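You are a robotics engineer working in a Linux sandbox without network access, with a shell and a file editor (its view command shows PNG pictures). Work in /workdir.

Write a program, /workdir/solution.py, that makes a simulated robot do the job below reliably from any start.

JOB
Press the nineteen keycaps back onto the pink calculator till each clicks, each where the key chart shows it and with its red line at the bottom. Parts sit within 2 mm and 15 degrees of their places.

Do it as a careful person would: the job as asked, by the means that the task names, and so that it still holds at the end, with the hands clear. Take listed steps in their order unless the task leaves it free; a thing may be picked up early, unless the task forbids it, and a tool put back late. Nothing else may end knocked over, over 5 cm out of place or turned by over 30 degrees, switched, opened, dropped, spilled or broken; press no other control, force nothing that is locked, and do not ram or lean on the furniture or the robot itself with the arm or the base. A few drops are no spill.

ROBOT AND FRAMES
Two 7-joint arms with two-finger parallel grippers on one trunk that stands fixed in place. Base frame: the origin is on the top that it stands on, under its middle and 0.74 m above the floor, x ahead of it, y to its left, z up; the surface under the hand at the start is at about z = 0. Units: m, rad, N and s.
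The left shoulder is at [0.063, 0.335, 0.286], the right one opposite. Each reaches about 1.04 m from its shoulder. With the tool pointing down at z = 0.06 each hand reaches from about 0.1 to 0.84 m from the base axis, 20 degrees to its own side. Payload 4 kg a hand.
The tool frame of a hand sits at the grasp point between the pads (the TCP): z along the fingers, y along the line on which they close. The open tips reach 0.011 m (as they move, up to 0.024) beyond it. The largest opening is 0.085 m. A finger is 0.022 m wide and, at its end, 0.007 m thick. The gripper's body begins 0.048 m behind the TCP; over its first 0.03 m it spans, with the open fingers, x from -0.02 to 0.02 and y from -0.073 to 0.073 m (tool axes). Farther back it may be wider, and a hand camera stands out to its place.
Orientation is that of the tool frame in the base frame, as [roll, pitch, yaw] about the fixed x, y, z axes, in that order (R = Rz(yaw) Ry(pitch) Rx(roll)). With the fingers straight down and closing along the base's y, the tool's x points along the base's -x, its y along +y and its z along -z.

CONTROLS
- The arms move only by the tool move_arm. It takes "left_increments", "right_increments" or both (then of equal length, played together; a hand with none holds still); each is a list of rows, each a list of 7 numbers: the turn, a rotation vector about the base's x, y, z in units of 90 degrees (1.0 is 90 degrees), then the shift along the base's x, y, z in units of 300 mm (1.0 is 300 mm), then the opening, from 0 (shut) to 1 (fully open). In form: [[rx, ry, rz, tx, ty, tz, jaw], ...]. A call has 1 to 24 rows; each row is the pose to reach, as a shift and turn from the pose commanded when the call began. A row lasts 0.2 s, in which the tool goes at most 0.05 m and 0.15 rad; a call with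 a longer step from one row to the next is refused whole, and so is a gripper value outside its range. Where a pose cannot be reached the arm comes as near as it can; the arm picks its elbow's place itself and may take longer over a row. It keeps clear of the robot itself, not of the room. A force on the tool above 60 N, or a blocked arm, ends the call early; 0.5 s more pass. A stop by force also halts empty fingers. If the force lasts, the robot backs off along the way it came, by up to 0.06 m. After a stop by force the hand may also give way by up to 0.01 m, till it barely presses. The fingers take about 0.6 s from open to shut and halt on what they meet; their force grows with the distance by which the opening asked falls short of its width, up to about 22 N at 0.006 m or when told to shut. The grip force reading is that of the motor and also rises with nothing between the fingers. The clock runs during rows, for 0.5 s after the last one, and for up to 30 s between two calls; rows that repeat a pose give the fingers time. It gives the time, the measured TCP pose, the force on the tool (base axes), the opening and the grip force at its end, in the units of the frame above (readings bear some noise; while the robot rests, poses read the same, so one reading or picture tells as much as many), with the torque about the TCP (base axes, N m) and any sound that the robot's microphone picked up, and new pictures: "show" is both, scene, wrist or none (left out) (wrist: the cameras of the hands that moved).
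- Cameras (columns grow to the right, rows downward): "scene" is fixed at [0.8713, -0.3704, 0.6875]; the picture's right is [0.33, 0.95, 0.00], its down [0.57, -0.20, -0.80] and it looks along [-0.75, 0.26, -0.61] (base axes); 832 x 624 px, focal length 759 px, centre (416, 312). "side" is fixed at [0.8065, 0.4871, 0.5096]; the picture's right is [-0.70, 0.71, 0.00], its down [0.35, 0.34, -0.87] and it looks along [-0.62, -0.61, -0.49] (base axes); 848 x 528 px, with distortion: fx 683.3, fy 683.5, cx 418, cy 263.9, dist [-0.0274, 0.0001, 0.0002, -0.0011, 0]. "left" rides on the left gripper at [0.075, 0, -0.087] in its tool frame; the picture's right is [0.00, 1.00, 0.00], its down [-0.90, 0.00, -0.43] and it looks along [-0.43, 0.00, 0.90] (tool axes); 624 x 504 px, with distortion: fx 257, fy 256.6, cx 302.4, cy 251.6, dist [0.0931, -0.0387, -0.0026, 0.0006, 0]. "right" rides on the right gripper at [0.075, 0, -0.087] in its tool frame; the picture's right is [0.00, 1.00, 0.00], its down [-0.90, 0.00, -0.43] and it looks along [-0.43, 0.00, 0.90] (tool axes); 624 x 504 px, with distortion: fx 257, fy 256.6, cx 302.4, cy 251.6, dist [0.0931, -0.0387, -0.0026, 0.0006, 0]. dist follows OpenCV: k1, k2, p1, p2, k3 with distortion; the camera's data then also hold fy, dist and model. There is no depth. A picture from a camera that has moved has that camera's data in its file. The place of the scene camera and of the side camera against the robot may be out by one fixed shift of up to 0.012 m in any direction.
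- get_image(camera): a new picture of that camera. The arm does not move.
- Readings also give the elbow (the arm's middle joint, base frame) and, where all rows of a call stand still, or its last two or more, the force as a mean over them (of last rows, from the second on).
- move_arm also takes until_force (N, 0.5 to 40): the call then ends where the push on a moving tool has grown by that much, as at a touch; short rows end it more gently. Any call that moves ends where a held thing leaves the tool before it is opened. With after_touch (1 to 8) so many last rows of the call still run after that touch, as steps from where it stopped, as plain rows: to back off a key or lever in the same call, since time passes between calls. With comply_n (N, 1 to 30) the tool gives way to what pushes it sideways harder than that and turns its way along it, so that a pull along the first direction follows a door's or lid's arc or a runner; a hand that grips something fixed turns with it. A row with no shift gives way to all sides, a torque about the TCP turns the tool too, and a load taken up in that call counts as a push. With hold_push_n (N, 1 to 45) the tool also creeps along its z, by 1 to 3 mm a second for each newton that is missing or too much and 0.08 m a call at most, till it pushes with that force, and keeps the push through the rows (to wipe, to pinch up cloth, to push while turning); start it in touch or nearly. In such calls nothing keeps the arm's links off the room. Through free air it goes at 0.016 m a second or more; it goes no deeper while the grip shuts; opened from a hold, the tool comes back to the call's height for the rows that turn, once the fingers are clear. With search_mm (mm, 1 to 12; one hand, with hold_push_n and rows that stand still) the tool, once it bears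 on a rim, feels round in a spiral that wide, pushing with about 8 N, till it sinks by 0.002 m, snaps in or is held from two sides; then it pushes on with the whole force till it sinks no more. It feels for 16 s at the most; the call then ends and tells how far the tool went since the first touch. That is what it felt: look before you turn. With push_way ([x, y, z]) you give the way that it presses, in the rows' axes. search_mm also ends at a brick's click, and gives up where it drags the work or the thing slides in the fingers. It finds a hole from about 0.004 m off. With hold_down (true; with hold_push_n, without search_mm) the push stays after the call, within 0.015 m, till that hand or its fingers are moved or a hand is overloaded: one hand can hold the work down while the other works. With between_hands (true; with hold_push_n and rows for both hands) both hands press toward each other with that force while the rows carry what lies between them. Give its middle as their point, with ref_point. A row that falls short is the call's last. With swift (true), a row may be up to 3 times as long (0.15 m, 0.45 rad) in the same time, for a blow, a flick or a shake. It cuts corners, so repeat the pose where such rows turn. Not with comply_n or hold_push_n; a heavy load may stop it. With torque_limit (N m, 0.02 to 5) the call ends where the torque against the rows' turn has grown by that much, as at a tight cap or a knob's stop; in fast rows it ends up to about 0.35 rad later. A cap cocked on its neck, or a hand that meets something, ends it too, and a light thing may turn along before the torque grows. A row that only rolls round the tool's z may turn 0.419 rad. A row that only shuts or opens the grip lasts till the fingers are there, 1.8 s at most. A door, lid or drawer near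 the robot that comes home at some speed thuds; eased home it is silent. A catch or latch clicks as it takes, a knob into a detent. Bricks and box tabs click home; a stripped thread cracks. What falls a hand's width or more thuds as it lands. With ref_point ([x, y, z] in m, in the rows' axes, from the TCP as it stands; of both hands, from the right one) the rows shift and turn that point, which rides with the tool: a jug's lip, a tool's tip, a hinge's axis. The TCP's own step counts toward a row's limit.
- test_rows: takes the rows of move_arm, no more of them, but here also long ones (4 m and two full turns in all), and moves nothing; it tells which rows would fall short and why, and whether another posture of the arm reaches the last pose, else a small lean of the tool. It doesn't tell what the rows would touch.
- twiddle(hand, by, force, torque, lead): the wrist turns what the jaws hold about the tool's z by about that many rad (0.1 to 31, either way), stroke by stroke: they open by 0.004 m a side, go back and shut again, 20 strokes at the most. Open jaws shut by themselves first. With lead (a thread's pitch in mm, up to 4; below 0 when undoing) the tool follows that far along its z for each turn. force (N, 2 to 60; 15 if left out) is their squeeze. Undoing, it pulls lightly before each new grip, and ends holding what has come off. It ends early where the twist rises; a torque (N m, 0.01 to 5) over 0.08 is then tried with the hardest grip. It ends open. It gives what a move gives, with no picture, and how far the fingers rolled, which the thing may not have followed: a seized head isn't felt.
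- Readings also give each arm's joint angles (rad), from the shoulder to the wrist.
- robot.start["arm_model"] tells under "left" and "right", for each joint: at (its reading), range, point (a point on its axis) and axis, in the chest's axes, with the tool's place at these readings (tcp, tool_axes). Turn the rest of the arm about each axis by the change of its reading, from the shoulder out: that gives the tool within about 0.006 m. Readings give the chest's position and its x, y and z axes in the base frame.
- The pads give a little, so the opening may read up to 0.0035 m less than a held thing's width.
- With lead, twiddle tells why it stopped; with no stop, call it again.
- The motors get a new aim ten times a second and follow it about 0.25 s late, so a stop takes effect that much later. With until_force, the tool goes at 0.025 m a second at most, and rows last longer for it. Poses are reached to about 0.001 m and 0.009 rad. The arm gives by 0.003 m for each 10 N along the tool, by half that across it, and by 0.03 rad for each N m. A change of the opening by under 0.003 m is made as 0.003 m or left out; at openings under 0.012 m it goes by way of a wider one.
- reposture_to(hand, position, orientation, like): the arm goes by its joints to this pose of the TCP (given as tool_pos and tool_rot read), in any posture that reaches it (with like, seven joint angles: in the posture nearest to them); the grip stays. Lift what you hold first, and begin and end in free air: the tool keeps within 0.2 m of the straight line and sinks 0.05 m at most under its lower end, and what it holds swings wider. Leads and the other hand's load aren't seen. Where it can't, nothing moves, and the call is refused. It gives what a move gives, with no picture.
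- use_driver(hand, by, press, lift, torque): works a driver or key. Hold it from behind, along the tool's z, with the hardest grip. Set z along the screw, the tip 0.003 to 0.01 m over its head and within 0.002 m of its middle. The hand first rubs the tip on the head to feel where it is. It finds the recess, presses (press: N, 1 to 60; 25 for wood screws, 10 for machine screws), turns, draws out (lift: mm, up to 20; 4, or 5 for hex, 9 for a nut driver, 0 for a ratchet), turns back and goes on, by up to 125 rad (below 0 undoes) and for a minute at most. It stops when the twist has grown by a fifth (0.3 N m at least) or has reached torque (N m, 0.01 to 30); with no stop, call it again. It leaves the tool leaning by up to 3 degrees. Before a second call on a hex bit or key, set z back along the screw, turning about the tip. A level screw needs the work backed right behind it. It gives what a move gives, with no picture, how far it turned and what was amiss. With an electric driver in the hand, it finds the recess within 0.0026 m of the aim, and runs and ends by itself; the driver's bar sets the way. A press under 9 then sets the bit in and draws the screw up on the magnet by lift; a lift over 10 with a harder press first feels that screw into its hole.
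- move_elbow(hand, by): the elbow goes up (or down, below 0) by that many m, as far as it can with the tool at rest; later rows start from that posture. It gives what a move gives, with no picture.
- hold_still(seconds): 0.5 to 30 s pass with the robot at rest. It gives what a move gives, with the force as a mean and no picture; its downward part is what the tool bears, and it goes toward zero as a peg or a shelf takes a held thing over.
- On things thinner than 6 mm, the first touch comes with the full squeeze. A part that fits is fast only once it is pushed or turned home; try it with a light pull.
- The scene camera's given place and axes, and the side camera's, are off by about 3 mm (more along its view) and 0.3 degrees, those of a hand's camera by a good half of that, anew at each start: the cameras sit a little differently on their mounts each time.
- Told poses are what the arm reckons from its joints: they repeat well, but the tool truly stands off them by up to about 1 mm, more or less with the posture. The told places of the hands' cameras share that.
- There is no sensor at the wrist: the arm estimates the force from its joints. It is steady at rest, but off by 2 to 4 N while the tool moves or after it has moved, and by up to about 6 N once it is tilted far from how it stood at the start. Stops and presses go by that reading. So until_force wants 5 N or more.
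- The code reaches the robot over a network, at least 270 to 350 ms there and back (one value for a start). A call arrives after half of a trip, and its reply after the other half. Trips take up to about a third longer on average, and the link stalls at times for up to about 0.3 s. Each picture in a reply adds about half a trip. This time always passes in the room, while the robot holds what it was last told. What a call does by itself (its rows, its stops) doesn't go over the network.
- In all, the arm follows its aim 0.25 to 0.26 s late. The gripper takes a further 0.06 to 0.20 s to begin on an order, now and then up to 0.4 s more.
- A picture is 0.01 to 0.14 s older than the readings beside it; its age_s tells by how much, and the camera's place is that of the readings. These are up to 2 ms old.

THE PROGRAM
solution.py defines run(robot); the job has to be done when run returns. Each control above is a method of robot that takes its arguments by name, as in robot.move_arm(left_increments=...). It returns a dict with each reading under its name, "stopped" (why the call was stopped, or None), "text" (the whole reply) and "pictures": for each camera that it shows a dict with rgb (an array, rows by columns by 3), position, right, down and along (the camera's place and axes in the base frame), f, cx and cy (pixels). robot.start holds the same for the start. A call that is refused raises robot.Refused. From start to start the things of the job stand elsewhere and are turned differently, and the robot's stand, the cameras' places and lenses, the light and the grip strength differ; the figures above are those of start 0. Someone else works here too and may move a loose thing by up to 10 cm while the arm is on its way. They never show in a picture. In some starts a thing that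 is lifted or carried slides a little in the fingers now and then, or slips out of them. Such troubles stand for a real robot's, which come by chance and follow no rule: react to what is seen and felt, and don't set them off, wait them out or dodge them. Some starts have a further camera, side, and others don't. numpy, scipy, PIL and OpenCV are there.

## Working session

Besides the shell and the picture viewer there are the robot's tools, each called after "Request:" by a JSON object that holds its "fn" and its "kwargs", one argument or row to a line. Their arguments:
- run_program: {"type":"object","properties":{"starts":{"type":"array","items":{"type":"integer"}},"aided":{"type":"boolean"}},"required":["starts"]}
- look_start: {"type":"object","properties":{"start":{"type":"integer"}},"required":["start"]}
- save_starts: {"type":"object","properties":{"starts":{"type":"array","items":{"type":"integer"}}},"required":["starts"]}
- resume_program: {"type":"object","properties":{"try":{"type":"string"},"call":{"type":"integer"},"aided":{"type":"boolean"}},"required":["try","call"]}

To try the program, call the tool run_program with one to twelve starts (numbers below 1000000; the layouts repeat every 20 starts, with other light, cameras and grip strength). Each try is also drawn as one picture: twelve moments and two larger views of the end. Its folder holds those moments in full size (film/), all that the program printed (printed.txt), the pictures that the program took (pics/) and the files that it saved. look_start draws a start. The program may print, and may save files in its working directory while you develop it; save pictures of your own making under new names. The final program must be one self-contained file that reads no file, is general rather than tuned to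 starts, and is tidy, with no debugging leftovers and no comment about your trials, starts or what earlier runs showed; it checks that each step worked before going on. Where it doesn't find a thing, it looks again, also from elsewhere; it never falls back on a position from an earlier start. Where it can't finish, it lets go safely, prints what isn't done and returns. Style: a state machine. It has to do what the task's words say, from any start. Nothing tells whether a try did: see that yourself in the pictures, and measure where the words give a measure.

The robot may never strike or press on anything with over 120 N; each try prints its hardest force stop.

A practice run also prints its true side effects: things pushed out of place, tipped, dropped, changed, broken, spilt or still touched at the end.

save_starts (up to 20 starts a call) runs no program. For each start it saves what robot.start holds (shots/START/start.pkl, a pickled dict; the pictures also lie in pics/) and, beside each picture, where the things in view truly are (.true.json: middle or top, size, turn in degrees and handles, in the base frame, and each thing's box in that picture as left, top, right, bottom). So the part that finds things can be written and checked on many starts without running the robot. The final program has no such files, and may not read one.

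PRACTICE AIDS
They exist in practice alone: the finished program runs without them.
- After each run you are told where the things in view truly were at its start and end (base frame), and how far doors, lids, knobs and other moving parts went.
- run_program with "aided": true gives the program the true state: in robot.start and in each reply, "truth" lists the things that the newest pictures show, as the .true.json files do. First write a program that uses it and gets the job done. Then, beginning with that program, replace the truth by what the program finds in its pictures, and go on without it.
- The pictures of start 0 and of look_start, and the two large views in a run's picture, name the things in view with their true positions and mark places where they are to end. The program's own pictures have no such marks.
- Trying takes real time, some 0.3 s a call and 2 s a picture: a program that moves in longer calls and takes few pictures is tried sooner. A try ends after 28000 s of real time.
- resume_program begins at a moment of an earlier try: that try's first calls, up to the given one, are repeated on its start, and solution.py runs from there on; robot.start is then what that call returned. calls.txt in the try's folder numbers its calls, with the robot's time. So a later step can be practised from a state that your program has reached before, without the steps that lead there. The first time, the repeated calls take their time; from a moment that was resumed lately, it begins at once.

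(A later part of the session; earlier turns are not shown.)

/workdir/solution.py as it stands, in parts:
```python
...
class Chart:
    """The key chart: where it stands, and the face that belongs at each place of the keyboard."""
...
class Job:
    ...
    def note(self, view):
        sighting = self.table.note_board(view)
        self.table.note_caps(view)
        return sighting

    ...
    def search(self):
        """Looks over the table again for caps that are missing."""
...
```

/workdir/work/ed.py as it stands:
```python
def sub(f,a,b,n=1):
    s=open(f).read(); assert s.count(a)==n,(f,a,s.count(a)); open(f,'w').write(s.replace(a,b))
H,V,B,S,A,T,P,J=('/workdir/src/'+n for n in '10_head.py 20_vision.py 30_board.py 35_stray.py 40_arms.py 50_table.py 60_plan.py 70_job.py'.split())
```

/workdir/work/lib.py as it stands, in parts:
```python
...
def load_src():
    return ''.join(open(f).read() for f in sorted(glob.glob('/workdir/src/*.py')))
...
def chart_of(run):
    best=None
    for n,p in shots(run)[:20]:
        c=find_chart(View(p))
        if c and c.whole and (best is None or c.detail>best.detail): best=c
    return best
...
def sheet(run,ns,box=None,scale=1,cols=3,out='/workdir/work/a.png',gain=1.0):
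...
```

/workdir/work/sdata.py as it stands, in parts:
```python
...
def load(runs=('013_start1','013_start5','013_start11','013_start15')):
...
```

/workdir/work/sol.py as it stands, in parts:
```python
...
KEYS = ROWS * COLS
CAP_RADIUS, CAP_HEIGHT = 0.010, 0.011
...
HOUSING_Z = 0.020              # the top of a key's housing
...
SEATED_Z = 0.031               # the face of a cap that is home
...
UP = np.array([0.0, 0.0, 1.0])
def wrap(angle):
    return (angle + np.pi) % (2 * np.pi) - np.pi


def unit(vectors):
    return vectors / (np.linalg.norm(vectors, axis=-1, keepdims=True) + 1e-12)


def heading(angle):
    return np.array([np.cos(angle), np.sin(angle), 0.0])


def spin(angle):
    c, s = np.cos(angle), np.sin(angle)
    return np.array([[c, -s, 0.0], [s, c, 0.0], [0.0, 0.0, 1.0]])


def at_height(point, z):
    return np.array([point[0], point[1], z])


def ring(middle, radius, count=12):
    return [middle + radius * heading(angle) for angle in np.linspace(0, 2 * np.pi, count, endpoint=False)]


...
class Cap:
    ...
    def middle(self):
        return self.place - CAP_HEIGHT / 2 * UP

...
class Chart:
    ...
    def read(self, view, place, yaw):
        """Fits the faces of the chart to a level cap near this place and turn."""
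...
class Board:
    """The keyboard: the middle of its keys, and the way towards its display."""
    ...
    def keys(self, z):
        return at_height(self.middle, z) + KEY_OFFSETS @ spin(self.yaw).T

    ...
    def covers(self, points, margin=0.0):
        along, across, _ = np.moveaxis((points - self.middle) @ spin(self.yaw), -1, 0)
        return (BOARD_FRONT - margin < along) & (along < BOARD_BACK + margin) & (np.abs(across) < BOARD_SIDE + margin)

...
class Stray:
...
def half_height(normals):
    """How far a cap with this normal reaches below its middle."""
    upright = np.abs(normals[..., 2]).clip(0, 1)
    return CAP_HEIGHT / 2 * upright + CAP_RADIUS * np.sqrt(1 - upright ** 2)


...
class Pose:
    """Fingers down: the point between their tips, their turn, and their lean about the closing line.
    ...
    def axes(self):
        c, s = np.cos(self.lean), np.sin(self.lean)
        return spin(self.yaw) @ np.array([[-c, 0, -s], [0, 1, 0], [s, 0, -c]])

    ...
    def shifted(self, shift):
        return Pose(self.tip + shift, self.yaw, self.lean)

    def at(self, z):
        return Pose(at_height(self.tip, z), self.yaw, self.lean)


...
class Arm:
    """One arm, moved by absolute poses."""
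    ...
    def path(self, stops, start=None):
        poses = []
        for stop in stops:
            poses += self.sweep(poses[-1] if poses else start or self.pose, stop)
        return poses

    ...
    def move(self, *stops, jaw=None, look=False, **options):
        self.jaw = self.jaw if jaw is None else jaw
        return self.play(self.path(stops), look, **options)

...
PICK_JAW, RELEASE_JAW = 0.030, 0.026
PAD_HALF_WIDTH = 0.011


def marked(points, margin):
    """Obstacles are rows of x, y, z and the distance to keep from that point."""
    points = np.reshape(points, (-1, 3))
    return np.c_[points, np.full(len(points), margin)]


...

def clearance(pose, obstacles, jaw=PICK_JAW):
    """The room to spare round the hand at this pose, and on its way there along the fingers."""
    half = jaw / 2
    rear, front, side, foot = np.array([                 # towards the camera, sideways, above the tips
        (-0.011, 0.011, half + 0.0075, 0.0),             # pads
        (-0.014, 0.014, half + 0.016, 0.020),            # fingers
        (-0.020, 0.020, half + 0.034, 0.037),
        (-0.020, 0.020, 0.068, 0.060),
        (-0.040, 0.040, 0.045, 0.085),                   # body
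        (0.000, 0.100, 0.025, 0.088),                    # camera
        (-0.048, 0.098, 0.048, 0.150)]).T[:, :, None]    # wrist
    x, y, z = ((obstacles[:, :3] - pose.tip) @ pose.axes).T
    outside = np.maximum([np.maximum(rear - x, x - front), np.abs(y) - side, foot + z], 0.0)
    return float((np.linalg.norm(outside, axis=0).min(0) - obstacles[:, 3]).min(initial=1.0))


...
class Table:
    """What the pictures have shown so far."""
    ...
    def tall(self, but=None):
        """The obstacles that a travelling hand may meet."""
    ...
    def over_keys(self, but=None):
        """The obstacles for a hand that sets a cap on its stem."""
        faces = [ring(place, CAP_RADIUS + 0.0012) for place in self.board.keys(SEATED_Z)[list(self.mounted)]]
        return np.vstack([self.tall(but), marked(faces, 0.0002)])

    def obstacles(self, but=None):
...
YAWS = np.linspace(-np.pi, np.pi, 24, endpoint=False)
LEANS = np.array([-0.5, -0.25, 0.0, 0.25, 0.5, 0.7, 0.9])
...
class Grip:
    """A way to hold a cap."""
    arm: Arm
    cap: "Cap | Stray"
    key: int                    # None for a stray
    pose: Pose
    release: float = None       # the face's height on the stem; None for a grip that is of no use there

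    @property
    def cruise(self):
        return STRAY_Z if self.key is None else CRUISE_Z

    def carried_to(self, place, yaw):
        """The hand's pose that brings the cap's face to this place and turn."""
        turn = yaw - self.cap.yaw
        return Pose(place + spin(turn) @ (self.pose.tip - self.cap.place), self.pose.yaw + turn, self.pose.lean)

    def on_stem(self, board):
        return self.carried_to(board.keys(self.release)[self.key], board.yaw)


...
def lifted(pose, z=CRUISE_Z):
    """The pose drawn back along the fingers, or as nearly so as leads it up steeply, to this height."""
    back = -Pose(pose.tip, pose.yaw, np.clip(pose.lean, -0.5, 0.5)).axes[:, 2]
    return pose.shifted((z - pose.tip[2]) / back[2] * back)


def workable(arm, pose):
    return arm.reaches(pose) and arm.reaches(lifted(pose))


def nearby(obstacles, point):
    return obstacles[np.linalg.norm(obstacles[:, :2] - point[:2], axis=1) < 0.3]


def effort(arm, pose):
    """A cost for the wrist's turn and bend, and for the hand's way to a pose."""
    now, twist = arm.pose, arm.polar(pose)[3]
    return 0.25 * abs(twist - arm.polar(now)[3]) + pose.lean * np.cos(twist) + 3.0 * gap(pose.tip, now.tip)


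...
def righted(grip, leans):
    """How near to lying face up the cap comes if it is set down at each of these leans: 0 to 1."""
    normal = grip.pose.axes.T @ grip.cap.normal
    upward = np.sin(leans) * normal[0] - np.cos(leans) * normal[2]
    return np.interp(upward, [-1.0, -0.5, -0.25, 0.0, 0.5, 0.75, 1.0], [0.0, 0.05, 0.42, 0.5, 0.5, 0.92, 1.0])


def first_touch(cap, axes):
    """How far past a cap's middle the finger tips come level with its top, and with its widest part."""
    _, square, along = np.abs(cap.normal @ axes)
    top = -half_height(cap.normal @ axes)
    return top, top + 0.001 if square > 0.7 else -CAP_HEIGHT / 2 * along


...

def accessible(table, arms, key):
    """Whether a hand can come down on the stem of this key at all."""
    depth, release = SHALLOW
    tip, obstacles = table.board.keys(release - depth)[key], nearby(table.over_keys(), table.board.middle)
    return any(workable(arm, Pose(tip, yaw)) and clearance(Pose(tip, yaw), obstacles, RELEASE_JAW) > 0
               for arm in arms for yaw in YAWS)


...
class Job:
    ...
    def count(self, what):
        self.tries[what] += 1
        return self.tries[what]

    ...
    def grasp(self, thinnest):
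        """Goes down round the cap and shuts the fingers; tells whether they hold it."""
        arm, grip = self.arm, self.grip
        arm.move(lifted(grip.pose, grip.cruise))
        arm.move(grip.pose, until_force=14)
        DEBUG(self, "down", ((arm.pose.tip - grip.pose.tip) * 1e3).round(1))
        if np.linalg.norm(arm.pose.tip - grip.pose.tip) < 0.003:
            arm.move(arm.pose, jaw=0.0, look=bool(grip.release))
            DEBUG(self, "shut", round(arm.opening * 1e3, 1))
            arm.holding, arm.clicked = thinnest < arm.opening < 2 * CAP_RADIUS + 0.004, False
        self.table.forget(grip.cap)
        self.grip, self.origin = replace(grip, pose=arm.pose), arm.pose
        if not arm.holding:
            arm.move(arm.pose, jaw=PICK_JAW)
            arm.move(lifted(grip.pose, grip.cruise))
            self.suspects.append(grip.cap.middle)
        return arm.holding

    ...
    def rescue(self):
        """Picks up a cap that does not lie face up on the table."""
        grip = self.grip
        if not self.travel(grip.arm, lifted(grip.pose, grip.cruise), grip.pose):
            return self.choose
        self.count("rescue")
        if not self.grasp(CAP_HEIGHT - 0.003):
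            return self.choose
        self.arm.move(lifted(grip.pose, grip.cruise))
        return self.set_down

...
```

```bash
cd /workdir/work && cat > /tmp/e1.py <<'EOF'
from ed import *
sub(T,'''def clearance(pose, obstacles, jaw=PICK_JAW):
    """The room to spare round the hand at this pose, and on its way there along the fingers."""
    half = jaw / 2
    rear, front, side, foot = np.array([                 # towards the camera, sideways, above the tips
        (-0.011, 0.011, half + 0.0075, 0.0),             # pads
        (-0.014, 0.014, half + 0.016, 0.020),            # fingers
        (-0.020, 0.020, half + 0.034, 0.037),
        (-0.020, 0.020, 0.068, 0.060),
        (-0.040, 0.040, 0.045, 0.085),                   # body
        (0.000, 0.100, 0.025, 0.088),                    # camera
        (-0.048, 0.098, 0.048, 0.150)]).T[:, :, None]    # wrist
    x, y, z = ((obstacles[:, :3] - pose.tip) @ pose.axes).T
    outside = np.maximum([np.maximum(rear - x, x - front), np.abs(y) - side, foot + z], 0.0)
    return float((np.linalg.norm(outside, axis=0).min(0) - obstacles[:, 3]).min(initial=1.0))
''','''def beyond_hand(pose, obstacles, jaw):
    """For each part of the hand and each obstacle: how far this lies behind it, before it, beside it and under it."""
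    half = jaw / 2
    rear, front, side, foot = np.array([                 # towards the camera, sideways, above the tips
        (-0.011, 0.011, half + 0.0075, 0.0),             # pads
        (-0.014, 0.014, half + 0.016, 0.020),            # fingers
        (-0.020, 0.020, half + 0.034, 0.037),
        (-0.020, 0.020, 0.068, 0.060),
        (-0.040, 0.040, 0.045, 0.085),                   # body
        (0.000, 0.100, 0.025, 0.088),                    # camera
        (-0.048, 0.098, 0.048, 0.150)]).T[:, :, None]    # wrist
    x, y, z = ((obstacles[:, :3] - pose.tip) @ pose.axes).T
    return rear - x, x - front, np.abs(y) - side, foot + z


def clearance(pose, obstacles, jaw=PICK_JAW):
    """The room to spare round the hand at this pose, and on its way there along the fingers."""
    behind, before, beside, under = beyond_hand(pose, obstacles, jaw)
    outside = np.maximum([np.maximum(behind, before), beside, under], 0.0)
    return float((np.linalg.norm(outside, axis=0).min(0) - obstacles[:, 3]).min(initial=1.0))


def plunges(pose, obstacles, jaw, asides):
    """How far, up to 0.01, the hand can advance along its fingers after each of these shifts towards its camera."""
    behind, before, beside, under = beyond_hand(pose, obstacles, jaw)
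    near = np.maximum.reduce([behind + asides.min(), before - asides.max(), beside, under - 0.01]) < obstacles[:, 3]
    margin = obstacles[np.nonzero(near)[1], 3]
    off = np.hypot(np.maximum(behind[near] + asides[:, None], before[near] - asides[:, None]).clip(0), beside[near].clip(0))
    return np.where(off < margin, under[near] - np.sqrt(np.abs(margin ** 2 - off ** 2)), 0.01).min(1, initial=0.01)
''')
sub(T,'''PAD_HALF_WIDTH = 0.011

''','''PAD_HALF_WIDTH = 0.011

# A cap that is home: its rim with some play, and its whole shell for fingers that reach down beside it.
CAP_RIM = np.array(ring(SEATED_Z * UP, CAP_RADIUS + 0.0012))
CAP_SHELL = np.vstack([ring((SEATED_Z - down) * UP, share * CAP_RADIUS, round(32 * share))
                       for share, down in ((0.25, 0), (0.5, 0), (0.75, 0), (1, 0), (1, 0.003), (1, 0.006))])

''')
sub(T,'''        """The obstacles for a hand that sets a cap on its stem."""
        faces = [ring(place, CAP_RADIUS + 0.0012) for place in self.board.keys(SEATED_Z)[list(self.mounted)]]
        return np.vstack([self.tall(but), marked(faces, 0.0002)])
''','''        """The obstacles for a hand that sets a cap on its stem, or reaches for one that lies among the keys."""
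        shape = CAP_SHELL if but is not None and self.board.covers(but.middle) else CAP_RIM
        return np.vstack([self.tall(but), marked(self.board.keys(0.0)[list(self.mounted), None] + shape, 0.0002)])
''')
s=open(P).read()
i,j=s.index('def first_touch'),s.index('def accessible')
s=s[:i]+'''def weakness(normal, asides, aheads):
    """How insecure grips are, by the pads' purchase and the cap's slope under them; all in tool axes from its middle."""
    if abs(normal[1]) > 0.7:
        holds, slopes = np.array(ring(np.zeros(3), CAP_RADIUS, 24))[:, :2], 0.0
    else:
        x, z = unit(normal[[0, 2]])
        slopes, heights = np.reshape(np.meshgrid(np.linspace(-0.8, 0.8, 9), np.linspace(-0.5, 0.5, 5)), (2, -1))
        holds = np.c_[CAP_HEIGHT * heights, CAP_RADIUS * np.sin(slopes)] @ [[x, z], [-z, x]]
    purchase = np.minimum(PAD_HALF_WIDTH - np.abs(holds[:, 0] - asides[:, None]), aheads[:, None] - holds[:, 1])
    return (np.interp(1e3 * purchase, [-1, 0, 1, 2, 3.5, 5, 8], [30, 16, 8, 3.5, 1.5, 0.6, 0]) + 19 * slopes ** 2).min(1)


def relay_grips(table, arm, cap, key=None):
    """Grips, with their costs, that serve to bring a cap to a better place or the right way up.

    Among the keys, where no finger has room, a leaning one still gets down with its corner.
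    """
    obstacles, asides = nearby(table.obstacles(but=cap), cap.middle), np.arange(-16, 17) * 1e-3
    below = min(half_height(cap.normal) - 0.002, cap.middle[2] - HOUSING_Z * table.board.covers(cap.middle))
    for lean, yaw in product(LEANS, YAWS + table.board.yaw):
        pose = Pose(cap.middle, yaw, lean)
        normal = cap.normal @ pose.axes
        misfit = abs(normal[1]) * np.hypot(normal[0], normal[2])
        if misfit > 0.25 or not workable(arm, pose):
            continue
        jaw = min(2 * half_height(np.roll(normal, 1)) + 0.010, PICK_JAW)
        deepest = np.minimum((below + asides * np.sin(lean) - PAD_HALF_WIDTH * abs(np.sin(lean))) / np.cos(lean), 0.004)
        for spare in (0.005, 0.0):
            aheads = np.minimum(plunges(pose, obstacles + [0, 0, 0, spare], jaw, asides), deepest)
            flaws = weakness(normal, asides, aheads) + 1e4 * asides ** 2
            best = flaws.argmin()
            if flaws[best] < 24:
                grip = Grip(arm, cap, key, pose.shifted(pose.axes @ [asides[best], 0.0, aheads[best]]), jaw=jaw)
                yield (effort(arm, grip.pose) - 200 * min(clearance(grip.pose, obstacles, jaw), 0.012) + flaws[best]
                       + 2 * abs(lean) + 8 * misfit - 12 * righted(grip, LEANS).max()), grip


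'''+s[j:]
open(P,'w').write(s)
sub(P,'''    release: float = None       # the face's height on the stem; None for a grip that is of no use there
''','''    release: float = None       # the face's height on the stem; None for a grip that is of no use there
    jaw: float = PICK_JAW
''')
sub(J,'''        arm.move(lifted(grip.pose, grip.cruise))
        arm.move(grip.pose, until_force=14)''','''        arm.move(lifted(grip.pose, grip.cruise), jaw=grip.jaw)
        arm.move(grip.pose, until_force=14)''')
sub(J,'''            arm.move(arm.pose, jaw=PICK_JAW)
''','''            arm.move(arm.pose, jaw=grip.jaw)
''')
sub(J,'''        self.arm.move(lifted(grip.pose, grip.cruise))
        return self.set_down''','''        rise = 0.012 * self.table.board.covers(grip.cap.middle)
        self.arm.move(grip.pose.shifted(rise * UP), lifted(grip.pose.shifted(rise * UP), grip.cruise))
        return self.set_down''')
EOF
python3 /tmp/e1.py && cat > t43.py <<'EOF'
import sys; sys.path.insert(0,'/workdir/work')
from lib import *
import types
st=pickle.load(open('/workdir/shots/11/start.pkl','rb'))
robot=types.SimpleNamespace(start=st)
arms=[Arm(robot,n) for n in('right','left')]
T=Table(arms); T.board=Board(np.array([0.21,0.02,0]),0.3)
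ALL=set(range(20))
def case(name,mounted,key,off,z,tilt,way=np.pi/4,flip=1):
    T.mounted=set(mounted)-{key}
    d=heading(way+T.board.yaw)
    s=Stray(at_height(T.board.keys(0.)[key]+off*d,z),flip*(np.cos(tilt)*UP+np.sin(tilt)*d),1,2); T.strays=[s]
    t=time.time()
    gs=sorted([g for a in arms for g in relay_grips(T,a,s)],key=lambda g:g[0])
    print(name,len(gs),round(time.time()-t,2))
    for c,g in gs[:3]:
        o=(g.pose.tip-s.middle)@g.pose.axes
        low=g.pose.tip[2]-0.011*abs(np.sin(g.pose.lean))
        print('   ',round(float(c),1),g.arm.name,'yaw',round(np.degrees(wrap(g.pose.yaw-T.board.yaw))),'lean',float(g.pose.lean),(o*1e3).round(1).tolist(),'low',round(low*1e3,1),'jaw',round(g.jaw*1e3),'weak',weakness(s.normal@g.pose.axes,o[:1],o[2:]).round(1))
case('nest early',ALL,8,0.009,0.025,0.62)
case('nest late',ALL,8,0.011,0.0245,0.47)
case('nest late 13',ALL,8,0.013,0.025,0.47)
case('on stem',ALL,8,0,0.0266,0)
case('on stem top',ALL,8,0,0.029,0)
case('on caps',ALL,8,0.019,0.0365,0)
case('sunk bare',[0],8,0.019,0.0195,0)
case('on housings',[0],8,0.0135,0.0255,0,0)
case('edge bare',[0],8,0.019,0.024,np.pi/2,0)
case('edge lane',ALL,8,0.008,0.030,np.pi/2,0)
case('nest down',ALL,8,0.009,0.025,0.62,flip=-1)
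EOF
python3 t43.py; python3 t41.py | cut -c1-170 | head -16
```

```text
-1.2 tan 5 [(-2.2, 'left', 1.83, -0.25, [-0.0, -0.0, -2.0]), (-1.4, 'left', 1.83, -0.25, [4.0, 0.0, 4.0])]
-1.2 rad 3 [(0.4, 'left', 1.83, -0.25, [7.5, -0.0, -0.5]), (3.2, 'left', 1.83, -0.25, [4.0, -0.0, -3.0])]
-1.2 down 42 [(-0.9, 'left', 2.36, -0.5, [-4.0, 0.0, 0.2]), (-0.5, 'left', 2.36, -0.5, [0.0, -0.0, -2.0])]
-1.2 up 42 [(-8.5, 'left', 1.83, -0.25, [4.0, -0.0, -0.2]), (-8.3, 'left', -0.79, 0.5, [4.0, -0.0, 0.2])]
-0.9 tan 25 [(-3.7, 'left', -0.79, 0.7, [-0.0, 0.0, 1.2]), (-3.2, 'left', -0.79, 0.7, [-4.0, 0.0, -2.2])]
-0.9 rad 19 [(-8.5, 'left', -0.79, 0.7, [-0.0, 0.0, 1.2]), (-7.6, 'left', -0.79, 0.5, [-0.0, 0.0, 3.1])]
-0.9 down 77 [(-1.5, 'left', 2.09, -0.5, [0.0, 0.0, -2.0]), (-1.3, 'left', 2.09, -0.5, [-4.0, 0.0, 0.2])]
-0.9 up 77 [(-8.3, 'left', -0.79, 0.5, [4.0, -0.0, 0.2]), (-8.2, 'left', 2.09, -0.25, [4.0, 0.0, -0.2])]
-0.66 tan 50 [(-3.6, 'left', -0.79, 0.7, [-0.0, 0.0, 1.2]), (-3.5, 'left', -0.52, 0.9, [0.0, -0.0, -1.0])]
-0.66 rad 41 [(-8.4, 'left', -0.79, 0.7, [-0.0, 0.0, 1.2]), (-7.9, 'left', -0.52, 0.9, [0.0, -0.0, -1.0])]
-0.66 down 109 [(-1.5, 'right', 2.88, -0.5, [-4.0, 0.0, 0.2]), (-1.0, 'left', 2.88, -0.5, [-4.0, 0.0, 0.2])]
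-0.66 up 109 [(-8.7, 'right', 2.62, -0.25, [4.0, 0.0, -0.2]), (-8.4, 'left', -0.26, 0.5, [4.0, 0.0, 0.2])]
-0.45 tan 86 [(-4.0, 'left', -0.52, 0.9, [0.0, -0.0, -1.0]), (-3.7, 'left', -0.52, 0.7, [-0.0, 0.0, 1.2])]
-0.45 rad 74 [(-8.5, 'right', 2.62, -0.5, [-0.0, -0.0, 3.1]), (-8.5, 'left', -0.52, 0.9, [0.0, -0.0, -1.0])]
-0.45 down 142 [(-1.7, 'right', 2.62, -0.5, [-4.0, -0.0, 0.2]), (-1.5, 'right', 2.88, -0.5, [-4.0, 0.0, 0.2])]
-0.45 up 142 [(-8.7, 'right', 2.62, -0.25, [4.0, 0.0, -0.2]), (-8.6, 'right', 2.88, -0.25, [4.0, 0.0, -0.2])]Traceback (most recent call last):
  File "/tmp/e1.py", line 1, in <module>
    from ed import *
ModuleNotFoundError: No module named 'ed'
python3.13: can't open file '/workdir/work/t43.py': [Errno 2] No such file or directory
```

```bash
cd /workdir/work && PYTHONPATH=. python3 /tmp/e1.py && cat > t43.py <<'EOF'
import sys; sys.path.insert(0,'/workdir/work')
from lib import *
import types
st=pickle.load(open('/workdir/shots/11/start.pkl','rb'))
robot=types.SimpleNamespace(start=st)
arms=[Arm(robot,n) for n in('right','left')]
T=Table(arms); T.board=Board(np.array([0.21,0.02,0]),0.3)
ALL=set(range(20))
def case(name,mounted,key,off,z,tilt,way=np.pi/4,flip=1):
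    T.mounted=set(mounted)-{key}
    d=heading(way+T.board.yaw)
    s=Stray(at_height(T.board.keys(0.)[key]+off*d,z),flip*(np.cos(tilt)*UP+np.sin(tilt)*d),1,2); T.strays=[s]
    t=time.time()
    gs=sorted([g for a in arms for g in relay_grips(T,a,s)],key=lambda g:g[0])
    print(name,len(gs),round(time.time()-t,2))
    for c,g in gs[:3]:
        o=(g.pose.tip-s.middle)@g.pose.axes
        low=g.pose.tip[2]-0.011*abs(np.sin(g.pose.lean))
        print('   ',round(float(c),1),g.arm.name,'yaw',round(np.degrees(wrap(g.pose.yaw-T.board.yaw))),'lean',float(g.pose.lean),(o*1e3).round(1).tolist(),'low',round(low*1e3,1),'jaw',round(g.jaw*1e3),'weak',weakness(s.normal@g.pose.axes,o[:1],o[2:]).round(1))
case('nest early',ALL,8,0.009,0.025,0.62)
case('nest late',ALL,8,0.011,0.0245,0.47)
case('nest late 13',ALL,8,0.013,0.025,0.47)
case('on stem',ALL,8,0,0.0266,0)
case('on stem top',ALL,8,0,0.029,0)
case('on caps',ALL,8,0.019,0.0365,0)
case('sunk bare',[0],8,0.019,0.0195,0)
case('on housings',[0],8,0.0135,0.0255,0,0)
case('edge bare',[0],8,0.019,0.024,np.pi/2,0)
case('edge lane',ALL,8,0.008,0.030,np.pi/2,0)
case('nest down',ALL,8,0.009,0.025,0.62,flip=-1)
EOF
python3 t43.py; python3 t41.py | cut -c1-170 | head -16
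```

```text
nest early 49 0.19
    1.1 left yaw 45 lean -0.25 [0.0, 0.0, -6.0] low 28.1 jaw 30 weak [10.9]
    1.4 left yaw 45 lean 0.25 [13.0, 0.0, -1.5] low 27.0 jaw 30 weak [10.]
    1.6 left yaw 45 lean 0.5 [14.0, -0.0, 3.1] low 23.7 jaw 30 weak [9.5]
nest late 73 0.31
    5.7 left yaw 45 lean -0.25 [-0.0, -0.0, -7.0] low 28.5 jaw 30 weak [15.7]
    6.1 left yaw 45 lean 0.0 [0.0, 0.0, -6.7] low 31.2 jaw 30 weak [16.8]
    6.1 left yaw 45 lean -0.5 [-2.0, -0.0, -6.8] low 26.2 jaw 30 weak [15.1]
nest late 13 82 0.32
    3.0 left yaw 45 lean 0.0 [0.0, 0.0, -6.2] low 31.2 jaw 30 weak [13.7]
    3.8 left yaw -135 lean 0.0 [0.0, 0.0, -6.2] low 31.2 jaw 30 weak [13.7]
    4.0 left yaw 30 lean 0.0 [0.0, 0.0, -6.2] low 31.2 jaw 30 weak [13.8]
on stem 254 0.91
    -9.5 left yaw -45 lean -0.5 [-6.0, -0.0, 0.2] low 24.1 jaw 30 weak [0.6]
    -9.0 left yaw 45 lean 0.5 [6.0, -0.0, 0.2] low 24.1 jaw 30 weak [0.6]
    -8.7 left yaw 135 lean 0.5 [6.0, 0.0, 0.2] low 24.1 jaw 30 weak [0.6]
on stem top 290 0.92
    -10.2 left yaw -45 lean -0.25 [-3.0, -0.0, 0.1] low 26.9 jaw 30 weak [0.5]
    -9.9 left yaw -45 lean -0.5 [-5.0, 0.0, 0.7] low 25.5 jaw 30 weak [0.5]
    -9.7 left yaw -45 lean 0.25 [3.0, 0.0, 0.1] low 26.9 jaw 30 weak [0.5]
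on caps 470 0.91
    -11.6 left yaw -45 lean 0.0 [0.0, 0.0, 0.3] low 36.2 jaw 30 weak [0.4]
    -11.6 left yaw -30 lean 0.0 [0.0, 0.0, 0.3] low 36.2 jaw 30 weak [0.4]
    -11.5 left yaw -15 lean 0.0 [0.0, 0.0, 0.3] low 36.2 jaw 30 weak [0.4]
sunk bare 200 0.18
    -7.0 left yaw 0 lean -0.25 [-6.0, 0.0, -3.0] low 21.2 jaw 30 weak [3.1]
    -6.9 left yaw 90 lean 0.25 [4.0, -0.0, -3.1] low 20.7 jaw 30 weak [3.2]
    -6.8 left yaw 0 lean -0.5 [-8.0, 0.0, -2.5] low 20.3 jaw 30 weak [2.6]
on housings 470 0.21
    -10.6 left yaw 0 lean 0.0 [0.0, 0.0, 0.8] low 24.7 jaw 30 weak [0.3]
    -10.5 left yaw -15 lean 0.0 [0.0, 0.0, 0.3] low 25.2 jaw 30 weak [0.4]
    -10.5 left yaw -45 lean 0.0 [0.0, 0.0, -0.5] low 26.0 jaw 30 weak [0.6]
edge bare 137 0.07
    -6.5 left yaw 0 lean 0.5 [10.0, 0.0, 4.0] low 20.0 jaw 30 weak [1.7]
    -6.3 left yaw -180 lean -0.5 [-10.0, -0.0, 4.0] low 20.0 jaw 30 weak [1.7]
    -6.2 left yaw -180 lean -0.25 [-10.0, -0.0, 2.7] low 21.2 jaw 30 weak [2.]
edge lane 134 0.29
    -6.0 left yaw 0 lean 0.7 [5.0, -0.0, -1.5] low 27.3 jaw 30 weak [2.8]
    -6.0 left yaw 0 lean 0.5 [4.0, -0.0, -1.5] low 27.9 jaw 30 weak [3.1]
    -5.7 left yaw -180 lean -0.5 [-4.0, 0.0, -1.5] low 27.9 jaw 30 weak [3.1]
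nest down 49 0.18
    6.8 left yaw 45 lean -0.25 [0.0, 0.0, -6.0] low 28.1 jaw 30 weak [10.9]
    7.0 left yaw 45 lean -0.5 [-3.0, 0.0, -5.4] low 25.9 jaw 30 weak [10.3]
    7.8 left yaw -135 lean 0.5 [3.0, -0.0, -5.4] low 25.9 jaw 30 weak [10.3]
-1.2 tan 6 [(-2.5, 'left', 1.83, -0.25, [8.0, 0.0, 0.2]), (-2.1, 'left', 1.83, -0.25, [-0.0, 0.0, -1.4])]
-1.2 rad 4 [(-6.4, 'left', 1.83, -0.25, [8.0, -0.0, 3.4]), (-5.4, 'left', 1.83, -0.25, [13.0, -0.0, 2.1])]
-1.2 down 29 [(-1.2, 'left', -0.79, 0.9, [8.0, 0.0, 1.9]), (-1.0, 'left', -0.79, 0.9, [9.0, -0.0, 3.1])]
-1.2 up 29 [(-8.5, 'left', 1.83, -0.25, [3.0, 0.0, 0.0]), (-8.4, 'left', -0.79, 0.5, [4.0, -0.0, 0.2])]
-0.9 tan 15 [(-3.7, 'left', -0.79, 0.7, [-0.0, 0.0, 1.2]), (-3.7, 'left', -0.79, 0.7, [-0.0, 0.0, 1.2])]
-0.9 rad 10 [(-8.0, 'left', -0.79, 0.7, [1.0, 0.0, 2.0]), (-8.0, 'left', -0.79, 0.7, [1.0, 0.0, 2.0])]
-0.9 down 49 [(-1.2, 'left', 2.09, -0.5, [-5.0, -0.0, 0.7]), (-1.1, 'left', -0.52, 0.9, [9.0, 0.0, 3.1])]
-0.9 up 49 [(-8.7, 'left', -0.79, 0.7, [7.0, 0.0, 1.2]), (-8.5, 'left', -0.79, 0.7, [8.0, 0.0, 2.0])]
-0.66 tan 28 [(-3.6, 'left', -0.79, 0.7, [-0.0, 0.0, 1.2]), (-3.6, 'left', -0.79, 0.7, [-0.0, 0.0, 1.2])]
-0.66 rad 19 [(-7.9, 'left', -0.52, 0.9, [2.0, -0.0, 1.5]), (-7.9, 'left', -0.52, 0.9, [2.0, -0.0, 1.5])]
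-0.66 down 60 [(-1.6, 'left', -0.52, 0.9, [9.0, 0.0, 3.1]), (-1.6, 'left', -0.52, 0.9, [9.0, 0.0, 3.1])]
-0.66 up 60 [(-8.8, 'right', 2.62, -0.25, [4.0, 0.0, -0.2]), (-8.7, 'left', -0.79, 0.7, [7.0, 0.0, 1.2])]
-0.45 tan 44 [(-4.0, 'left', -0.52, 0.9, [0.0, -0.0, -1.0]), (-4.0, 'left', -0.52, 0.9, [0.0, -0.0, -1.0])]
-0.45 rad 28 [(-8.5, 'left', -0.52, 0.9, [2.0, -0.0, 1.5]), (-8.5, 'left', -0.52, 0.9, [2.0, -0.0, 1.5])]
-0.45 down 75 [(-2.0, 'left', -0.26, 0.9, [9.0, -0.0, 3.1]), (-2.0, 'left', -0.26, 0.9, [9.0, -0.0, 3.1])]
-0.45 up 75 [(-8.8, 'right', 2.62, -0.25, [4.0, 0.0, -0.2]), (-8.8, 'right', 2.88, -0.25, [3.0, -0.0, 0.0])]
```

```bash
cd /workdir/work && cat > mkres.py <<'EOF'
"""python3 mkres.py RUN exp.py : dev build that starts from a resumed moment with the chart and mounts of RUN"""
import sys,base64,re,zlib
sys.path.insert(0,'/workdir/work')
from lib import *
run,exp=sys.argv[1:3]
cache=f'/tmp/chart_{run}.pkl'
if not os.path.exists(cache):
    c=chart_of(run); d=dict(c.__dict__); d['banks']={}; d['faces']=[f.astype(np.uint8) for f in d['faces']]
    pickle.dump(d,open(cache,'wb'))
d=pickle.load(open(cache,'rb'))
mounts={}
for l in open(f'/workdir/runs/{run}/debug.txt'):
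    m=re.search(r' ([lr]) mount \d \[(.*?)\]',l)
    if m: mounts['left' if m[1]=='l' else 'right']=np.array(m[2].split(),float)/1e3
model=pickle.load(open(f'/workdir/shots/{int(run.split("start")[1])%20}/start.pkl','rb'))['arm_model']
blob=base64.b64encode(zlib.compress(pickle.dumps((d,mounts,model)))).decode()
open('/workdir/solution.py','w').write(load_src()+open('/workdir/work/debug.py').read()+f'''
import pickle,base64,zlib
CHART,MOUNTS,MODEL=pickle.loads(zlib.decompress(base64.b64decode("{blob}")))
class Resumed(Job):
    def __init__(self,robot):
        robot.start.setdefault("arm_model",MODEL)
        Job.__init__(self,robot)
        c=self.table.chart=Chart.__new__(Chart); c.__dict__.update(CHART); c.faces=[f.astype(np.float32) for f in c.faces]
        for a in self.arms:
            if a.name in MOUNTS: a.mount=MOUNTS[a.name]; self.calibrated.add(a)
        self.arm=min(self.arms,key=lambda a:a.pose.tip[2])
        self.parked={{a for a in self.arms if a is not self.arm}}
    def get_ready(self):
        self.arm.move(self.arm.pose,look=True)
        self.note(self.arm.view)
        return self.begin
'''+open(exp).read()+'''
def _run(robot):
    Exp(robot).run()
''')
EOF
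cat > exp6a.py <<'EOF'
class Exp(Resumed):
    def begin(self):
        T=self.table
        print(T.board, sorted(T.mounted))
        for t in self.arm.reply['truth'] if isinstance(self.arm.reply['truth'],list) else self.arm.reply['truth'].items():
            if '6' in str(t)[:40] or 'calc' in str(t)[:40] or '5' in str(t)[:30]: print(str(t)[:600])
        return None
    def finish(self): pass
EOF
python3 mkres.py 017_start23 exp6a.py && cd .. && python3 -c "import solution"; rm -rf __pycache__
```

```text
(no output)
```

Request:
{"fn": "resume_program", "kwargs": {
  "try": "017_start23",
  "call": 456,
  "aided": true
}}

```text
start 23: the program ran to its end; ended at 771 s after 1 calls; force stops 0; side effects: none; picture: runs/018_start23/film.png
truly, at the start (base frame, m): desk calculator middle [0.23, 0.03, 0.018], turned -90.0 degrees; keycap middle [0.175, -0.079, 0.006], turned -100.0 degrees; keycap middle [0.234, 0.148, 0.006], turned -113.0 degrees; keycap middle [0.266, 0.244, 0.006], turned -79.0 degrees; keycap middle [0.286, -0.094, 0.006], turned 175.0 degrees; keycap middle [0.247, 0.286, 0.006], turned -88.0 degrees; keycap middle [0.172, 0.169, 0.006], turned -116.0 degrees; keycap middle [0.193, 0.405, 0.006], turned -59.0 degrees; keycap middle [0.18, -0.125, 0.006], turned -69.0 degrees; keycap middle [0.285, 0.133, 0.006], turned -71.0 degrees; keycap middle [0.29, 0.184, 0.006], turned -12.0 degrees; keycap middle [0.182, 0.244, 0.006], turned -87.0 degrees; keycap middle [0.188, -0.174, 0.006], turned -20.0 degrees; keycap middle [0.286, 0.377, 0.006], turned 115.0 degrees; keycap middle [0.306, -0.195, 0.006], turned -63.0 degrees; keycap middle [0.223, -0.098, 0.006], turned -120.0 degrees
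truly, at the end (base frame, m): desk calculator middle [0.232, 0.03, 0.018], turned -89.0 degrees; keycap middle [0.251, 0.057, 0.026], turned -90.0 degrees; keycap middle [0.251, 0.03, 0.026], turned -89.0 degrees; keycap middle [0.252, 0.003, 0.026], turned -89.0 degrees; keycap middle [0.252, -0.024, 0.026], turned -87.0 degrees; keycap middle [0.223, 0.084, 0.026], turned -89.0 degrees; keycap middle [0.224, 0.057, 0.026], turned -87.0 degrees; keycap middle [0.224, 0.03, 0.026], turned -88.0 degrees; keycap middle [0.216, 0.01, 0.026], turned -140.0 degrees; keycap middle [0.225, -0.024, 0.026], turned -90.0 degrees; keycap middle [0.196, 0.083, 0.026], turned -89.0 degrees; keycap middle [0.197, 0.056, 0.026], turned -91.0 degrees; keycap middle [0.197, 0.029, 0.026], turned -89.0 degrees; keycap middle [0.198, 0.002, 0.026], turned -89.0 degrees; keycap middle [0.198, -0.025, 0.026], turned -88.0 degrees; keycap middle [0.169, 0.083, 0.026], turned -90.0 degrees
Board(middle=array([0.21092121, 0.02957398, 0.        ]), yaw=0.01966377340351792) [0, 1, 2, 3, 4, 5, 6, 7, 9, 10, 11, 12, 13, 15, 16]
{'name': 'desk calculator', 'centre': [0.232, 0.03, 0.018], 'size': [0.148, 0.16, 0.036], 'yaw': -89.0, 'tilt': 0, 'foot_top_z': [0.0, 0.036]}
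{'name': 'keycap', 'centre': [0.216, 0.01, 0.026], 'size': [0.02, 0.02, 0.011], 'yaw': -140.0, 'tilt': 35, 'foot_top_z': [0.015, 0.037]}
{'name': 'keycap', 'centre': [0.196, 0.083, 0.026], 'size': [0.02, 0.02, 0.011], 'yaw': -89.0, 'tilt': 0, 'foot_top_z': [0.02, 0.031]}
{'name': 'keycap', 'centre': [0.169, 0.083, 0.026], 'size': [0.02, 0.02, 0.011], 'yaw': -90.0, 'tilt': 0, 'foot_top_z': [0.02, 0.031]}
```

```bash
cd /workdir/runs && grep -h -B1 "shut" 01[5-7]_start*/debug.txt | grep -B1 " shut 0\.\| shut [0-9]\.\| shut 1[0-6]\." | grep -v "None\|^--" | cut -c1-130 | head -20; echo; grep -h " shut " 01[5-7]_start*/debug.txt | grep " S " | sed 's/.*shut \([0-9.]*\) .*\[\(.*\)\] tw.*/\1 \2/' | awk '{print $1, $4}' | sort -k2 -n | awk '{printf "%s/%s ", $1,$2}' | fold -w 200 | head -8
```

```text
1282.6 r down [-0.6 -0.3 -0.1] | #212 [267.7 229.8   7.4] tw1.13 q7 0.73 ln0.00 op30.0 key 6 S 1 18   
1284.1 r shut 0.0 | #212 [267.9 230.6  10.2] tw1.13 q7 0.73 ln0.00 op0.0 key 6 S 1 18   
1302.4 r down [-0.6 -0.1  0.4] | #215 [267.5 229.7   7.9] tw1.66 q7 1.20 ln0.00 op30.0 key 6 S 1 18   
1303.9 r shut 0.0 | #215 [267.6 230.   10.1] tw1.66 q7 1.20 ln0.00 op0.0 key 6 S 1 18   
 636.1 l down [ 0.   0.3 -0.6] | #114 [ 238.5 -149.1    6.6] tw3.58 q7 -0.93 ln0.50 op30.0 key 18 R 4 16   
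 637.8 l shut 0.0 | #114 [ 238.2 -149.     8. ] tw3.58 q7 -0.93 ln0.50 op0.0 key 18 R 4 16   
 204.8 r down [ 0.2 -0.5  0.3] | #44 [222.5 107.8   3.8] tw5.06 q7 0.92 ln-0.00 op29.9 key 5 D 15 5   
 206.0 r shut 0.0 | #45 [222.8 107.8   3.3] tw5.06 q7 0.91 ln-0.00 op0.0 key 5 D 15 5   
 593.7 l down [-0.7  0.3 -0.2] | #119 [ 260.  -198.2    7.3] tw0.70 q7 1.97 ln0.00 op30.0 key 18 S 1 19   
 595.0 l shut 0.0 | #120 [ 259.9 -198.7    9.3] tw0.70 q7 1.97 ln0.00 op0.0 key 18 S 1 19   

19.5/6.8 20.0/6.8 19.6/6.9 20.0/6.9 19.6/7. 19.6/7. 19.6/7. 19.9/7. 20.0/7. 20.0/7. 20.0/7. 19.6/7.1 19.8/7.1 19.8/7.1 19.9/7.1 19.9/7.1 19.6/7.2 19.8/7.2 19.9/7.2 20.0/7.2 20.1/7.2 19.5/7.3 19.5/7.3 
19.5/7.3 19.5/7.3 19.5/7.3 19.5/7.3 19.5/7.3 19.9/7.3 19.9/7.3 19.9/7.3 20.0/7.3 20.1/7.3 19.5/7.4 19.7/7.4 19.9/7.4 19.9/7.4 19.9/7.4 20.0/7.4 20.0/7.4 20.0/7.4 20.0/7.4 20.0/7.4 20.1/7.4 19.5/7.5 19
.5/7.5 19.5/7.5 19.6/7.5 19.6/7.5 19.9/7.5 19.9/7.5 19.9/7.5 20.0/7.5 20.0/7.5 20.1/7.5 20.1/7.5 20.1/7.5 20.1/7.5 20.1/7.5 19.5/7.6 19.5/7.6 19.5/7.6 19.6/7.6 19.6/7.6 19.6/7.6 19.8/7.6 19.9/7.6 19.9
/7.6 19.9/7.6 19.9/7.6 20.0/7.6 20.0/7.6 20.0/7.6 20.0/7.6 20.0/7.6 20.1/7.6 19.5/7.7 19.5/7.7 19.5/7.7 19.6/7.7 19.6/7.7 19.6/7.7 19.9/7.7 19.9/7.7 19.9/7.7 20.0/7.7 20.0/7.7 20.0/7.7 20.0/7.7 20.0/7
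.7 20.0/7.7 20.0/7.7 20.0/7.7 20.1/7.7 20.1/7.7 19.5/7.8 19.6/7.8 19.6/7.8 19.6/7.8 19.8/7.8 19.9/7.8 19.9/7.8 19.9/7.8 20.0/7.8 20.0/7.8 19.5/7.9 19.5/7.9 19.5/7.9 19.8/7.9 20.0/7.9 20.0/7.9 20.0/7.9
 19.5/8. 19.6/8. 19.6/8. 19.6/8. 19.7/8. 19.9/8. 20.0/8. 20.0/8. 20.1/8. 19.9/8.1 19.6/8.2 19.7/8.3 19.9/8.3 20.0/8.3 19.5/8.4 19.7/8.7 0.0/9.3 0.0/10.1 0.0/10.2 
```

```bash
cd /workdir/runs && grep -l " 595.0 l shut 0.0" 01[5-7]_start*/debug.txt; grep -l "1284.1 r shut 0.0" 01[5-7]_start*/debug.txt; R=$(dirname $(grep -l " 595.0 l shut 0.0" 01[5-7]_start*/debug.txt)); grep -A14 -B4 " 595.0 l shut 0.0" $R/debug.txt | cut -c1-150; cd ../work; python3 -c "
from lib import *
sheet('$R',[119,120,121],(200,200,420,400),2,3)
"
```

```text
017_start38/debug.txt
015_start8/debug.txt
 586.4 l choose | #118 [265.5 -11.6  48.3] tw1.60 q7 1.14 ln-0.00 op0.0 key 8 S 1 19   
 586.4 l approach | #118 [265.5 -11.6  48.3] tw1.60 q7 1.14 ln-0.00 op0.0 key 18 S 1 19   
 589.5 l pick | #119 [ 261.2 -196.9   48. ] tw0.69 q7 2.00 ln0.00 op30.0 key 18 S 1 19   
 593.7 l down [-0.7  0.3 -0.2] | #119 [ 260.  -198.2    7.3] tw0.70 q7 1.97 ln0.00 op30.0 key 18 S 1 19   
 595.0 l shut 0.0 | #120 [ 259.9 -198.7    9.3] tw0.70 q7 1.97 ln0.00 op0.0 key 18 S 1 19   
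 597.8 l choose | #120 [ 260.5 -198.1   48.3] tw0.70 q7 1.99 ln0.00 op30.0 key 18 S 0 19   
 597.8 l examine | #120 [ 260.5 -198.1   48.3] tw0.70 q7 1.99 ln0.00 op30.0 key 18 S 0 19   
 599.6 l choose | #121 [ 281.9 -210.5   74.7] tw0.67 q7 2.06 ln0.00 op30.0 key 18 S 1 19   
 599.6 l approach | #121 [ 281.9 -210.5   74.7] tw0.67 q7 2.06 ln0.00 op30.0 key 18 S 1 19   
 602.4 l pick | #122 [ 270.5 -184.5   47.3] tw0.93 q7 1.78 ln-0.00 op30.0 key 18 S 1 19   
 606.8 l down [ 0.1  0.3 -0.5] | #122 [ 270.1 -184.8    7. ] tw0.93 q7 1.75 ln-0.00 op30.0 key 18 S 1 19   
 608.0 l shut 19.9 | #123 [ 270.1 -184.9    7.4] tw0.93 q7 1.75 ln-0.00 op19.9 key 18 S 1 19   
 608.0 l held 18 0.99 [ 0.2 -0.1] -1.3 | #123 [ 270.1 -184.9    7.4] tw0.93 q7 1.75 ln-0.00 op19.9 key 18 S 0 19   
 609.2 l carry | #123 [ 269.9 -184.6   48.7] tw0.93 q7 1.78 ln-0.00 op19.9 key 18 S 0 19   
 611.4 l line_up | #124 [228.2 -21.6  48.4] tw0.72 q7 1.79 ln-0.00 op19.9 key 18 S 0 19   
 611.4 l held 18 0.97 [-0.2  0. ] 0.2 | #124 [228.2 -21.6  48.4] tw0.72 q7 1.79 ln-0.00 op19.9 key 18 S 0 19   
 611.4 l lower | #124 [228.2 -21.6  48.4] tw0.72 q7 1.79 ln-0.00 op19.9 key 18 S 0 19   
 615.3 l held 18 0.97 [0.2 0.3] 0.2 | #125 [211.2 -15.1  31.3] tw0.74 q7 1.72 ln-0.01 op19.9 key 18 S 0 19   
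 615.3 l miss 0.7 | #125 [211.2 -15.1  31.3] tw0.74 q7 1.72 ln-0.01 op19.9 key 18 S 0 19   
```

View /workdir/work/a.png

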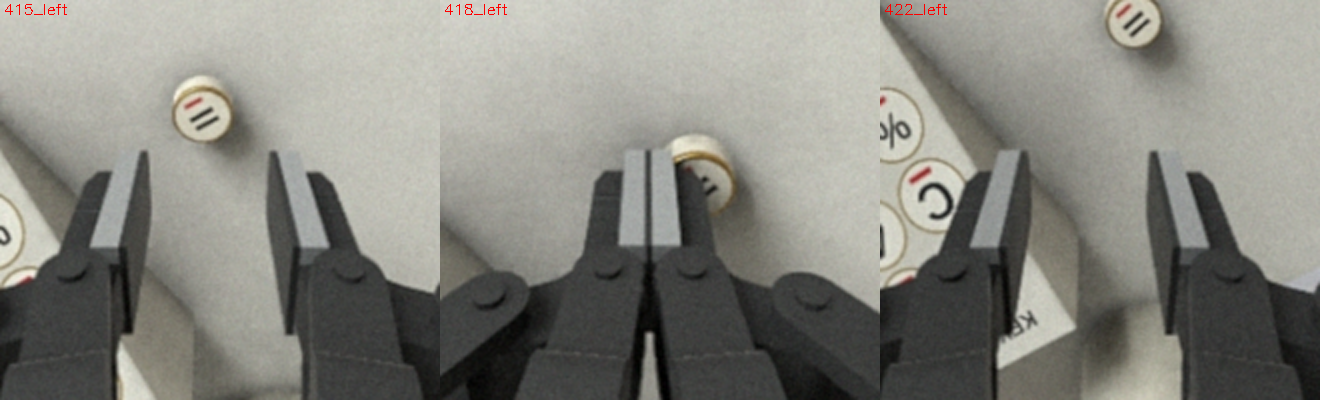

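```bash
cd /workdir/work && cat > exp6.py <<'EOF'
class Exp(Resumed):
    KEY=8; LIMIT=700
    def begin(self):
        T=self.table; self.t0=self.arm.reply['time']; self.n=0
        T.mounted=set(range(KEYS))-{self.KEY}; self.tries['press',self.KEY]=5
        self.suspects=[T.board.keys(0.)[self.KEY]]
        self.rng=np.random.default_rng(1)
        return self.examine
    def true(self):
        T=self.table; out=[]
        for t in self.arm.reply.get('truth') or []:
            if t['name']=='keycap':
                c=np.array(t['centre']); d=np.linalg.norm(T.board.keys(0.)[:,:2]-c[:2],axis=1)
                if d.argmin()==self.KEY or d.min()>0.003 or c[2]>0.028:
                    out.append((((c-T.board.keys(0.)[self.KEY])@spin(T.board.yaw)*1e3).round().astype(int).tolist(),t['tilt']))
        return out
    def choose(self):
        T=self.table; A=self.arm
        T.mounted=set(range(KEYS))-{self.KEY}
        if A.reply['time']>self.t0+self.LIMIT: return None
        if T.loose:
            s=T.loose[0]; T.strays=[Stray(s.middle,UP,1,2)]; T.loose=[]
        if not T.strays:
            if self.count('lost')>3: return None
            self.suspects=[T.board.keys(0.)[self.KEY]]; return self.examine
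        s=T.strays[0]
        gs=sorted([g for g in relay_grips(T,A,s)],key=lambda g:g[0])
        def rel(g): return round(float(g.pose.lean*np.sign(-g.pose.axes[:2,0]@s.normal[:2]*-1)),2)
        want=[-0.5,0.0,-0.25,0.25][self.n%4]; self.n+=1
        some=[g for g in gs if abs(rel(g[1])-want)<0.01] or gs
        if not some: print('no grip',self.true()); return None
        g=some[0][1]; o=(g.pose.tip-s.middle)@g.pose.axes
        self.line=f"{A.reply['time']:.0f} true {self.true()} est {((s.middle-T.board.keys(0.)[self.KEY])@spin(T.board.yaw)*1e3).round(1)} tilt {np.degrees(np.arccos(s.normal[2])):.0f} | rel {rel(g)} yaw {np.degrees(wrap(g.pose.yaw-T.board.yaw)):.0f} off {(o*1e3).round(1)[[0,2]]} weak {weakness(s.normal@g.pose.axes,o[:1],o[2:])[0]:.1f} best {rel(gs[0][1])}"
        self.grip=replace(g,pose=g.pose.shifted(-0.0008*UP))
        return self.rescue
    def rescue(self):
        A=self.arm; g=self.grip
        try: nxt=Job.rescue(self)
        except Dropped:
            print(self.line,'-> SLIPPED'); raise
        print(self.line,'->',f'HELD {A.opening*1e3:.1f}' if A.holding else 'miss')
        return nxt
    def set_down(self):
        A=self.arm; T=self.table; g=self.grip; rng=self.rng
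        lean=LEANS[np.argmax([(Pose(UP,0,l).axes@g.pose.axes.T@g.cap.normal)[2] for l in LEANS])]
        place=T.board.keys(0.0385)[self.KEY]+rng.uniform(0.008,0.013)*heading(T.board.yaw+np.pi/4+rng.integers(4)*np.pi/2+rng.normal()*0.15)
        turn=Pose(UP,g.pose.yaw,lean).axes@g.pose.axes.T
        tip=place+turn@(g.pose.tip-g.cap.middle)
        pose=Pose(at_height(tip,max(tip[2],0.0325+0.011*abs(np.sin(lean)))),g.pose.yaw,lean)
        A.move(pose.at(0.06),pose)
        A.holding=False; A.move(pose,jaw=PICK_JAW); A.move(pose.at(0.06))
        self.suspects=[place]; self.tries['lost']=0
        return self.examine
    def finish(self): pass
EOF
python3 mkres.py 017_start23 exp6.py && cd .. && python3 -c "import solution"; rm -rf __pycache__
```

```text
(no output)
```

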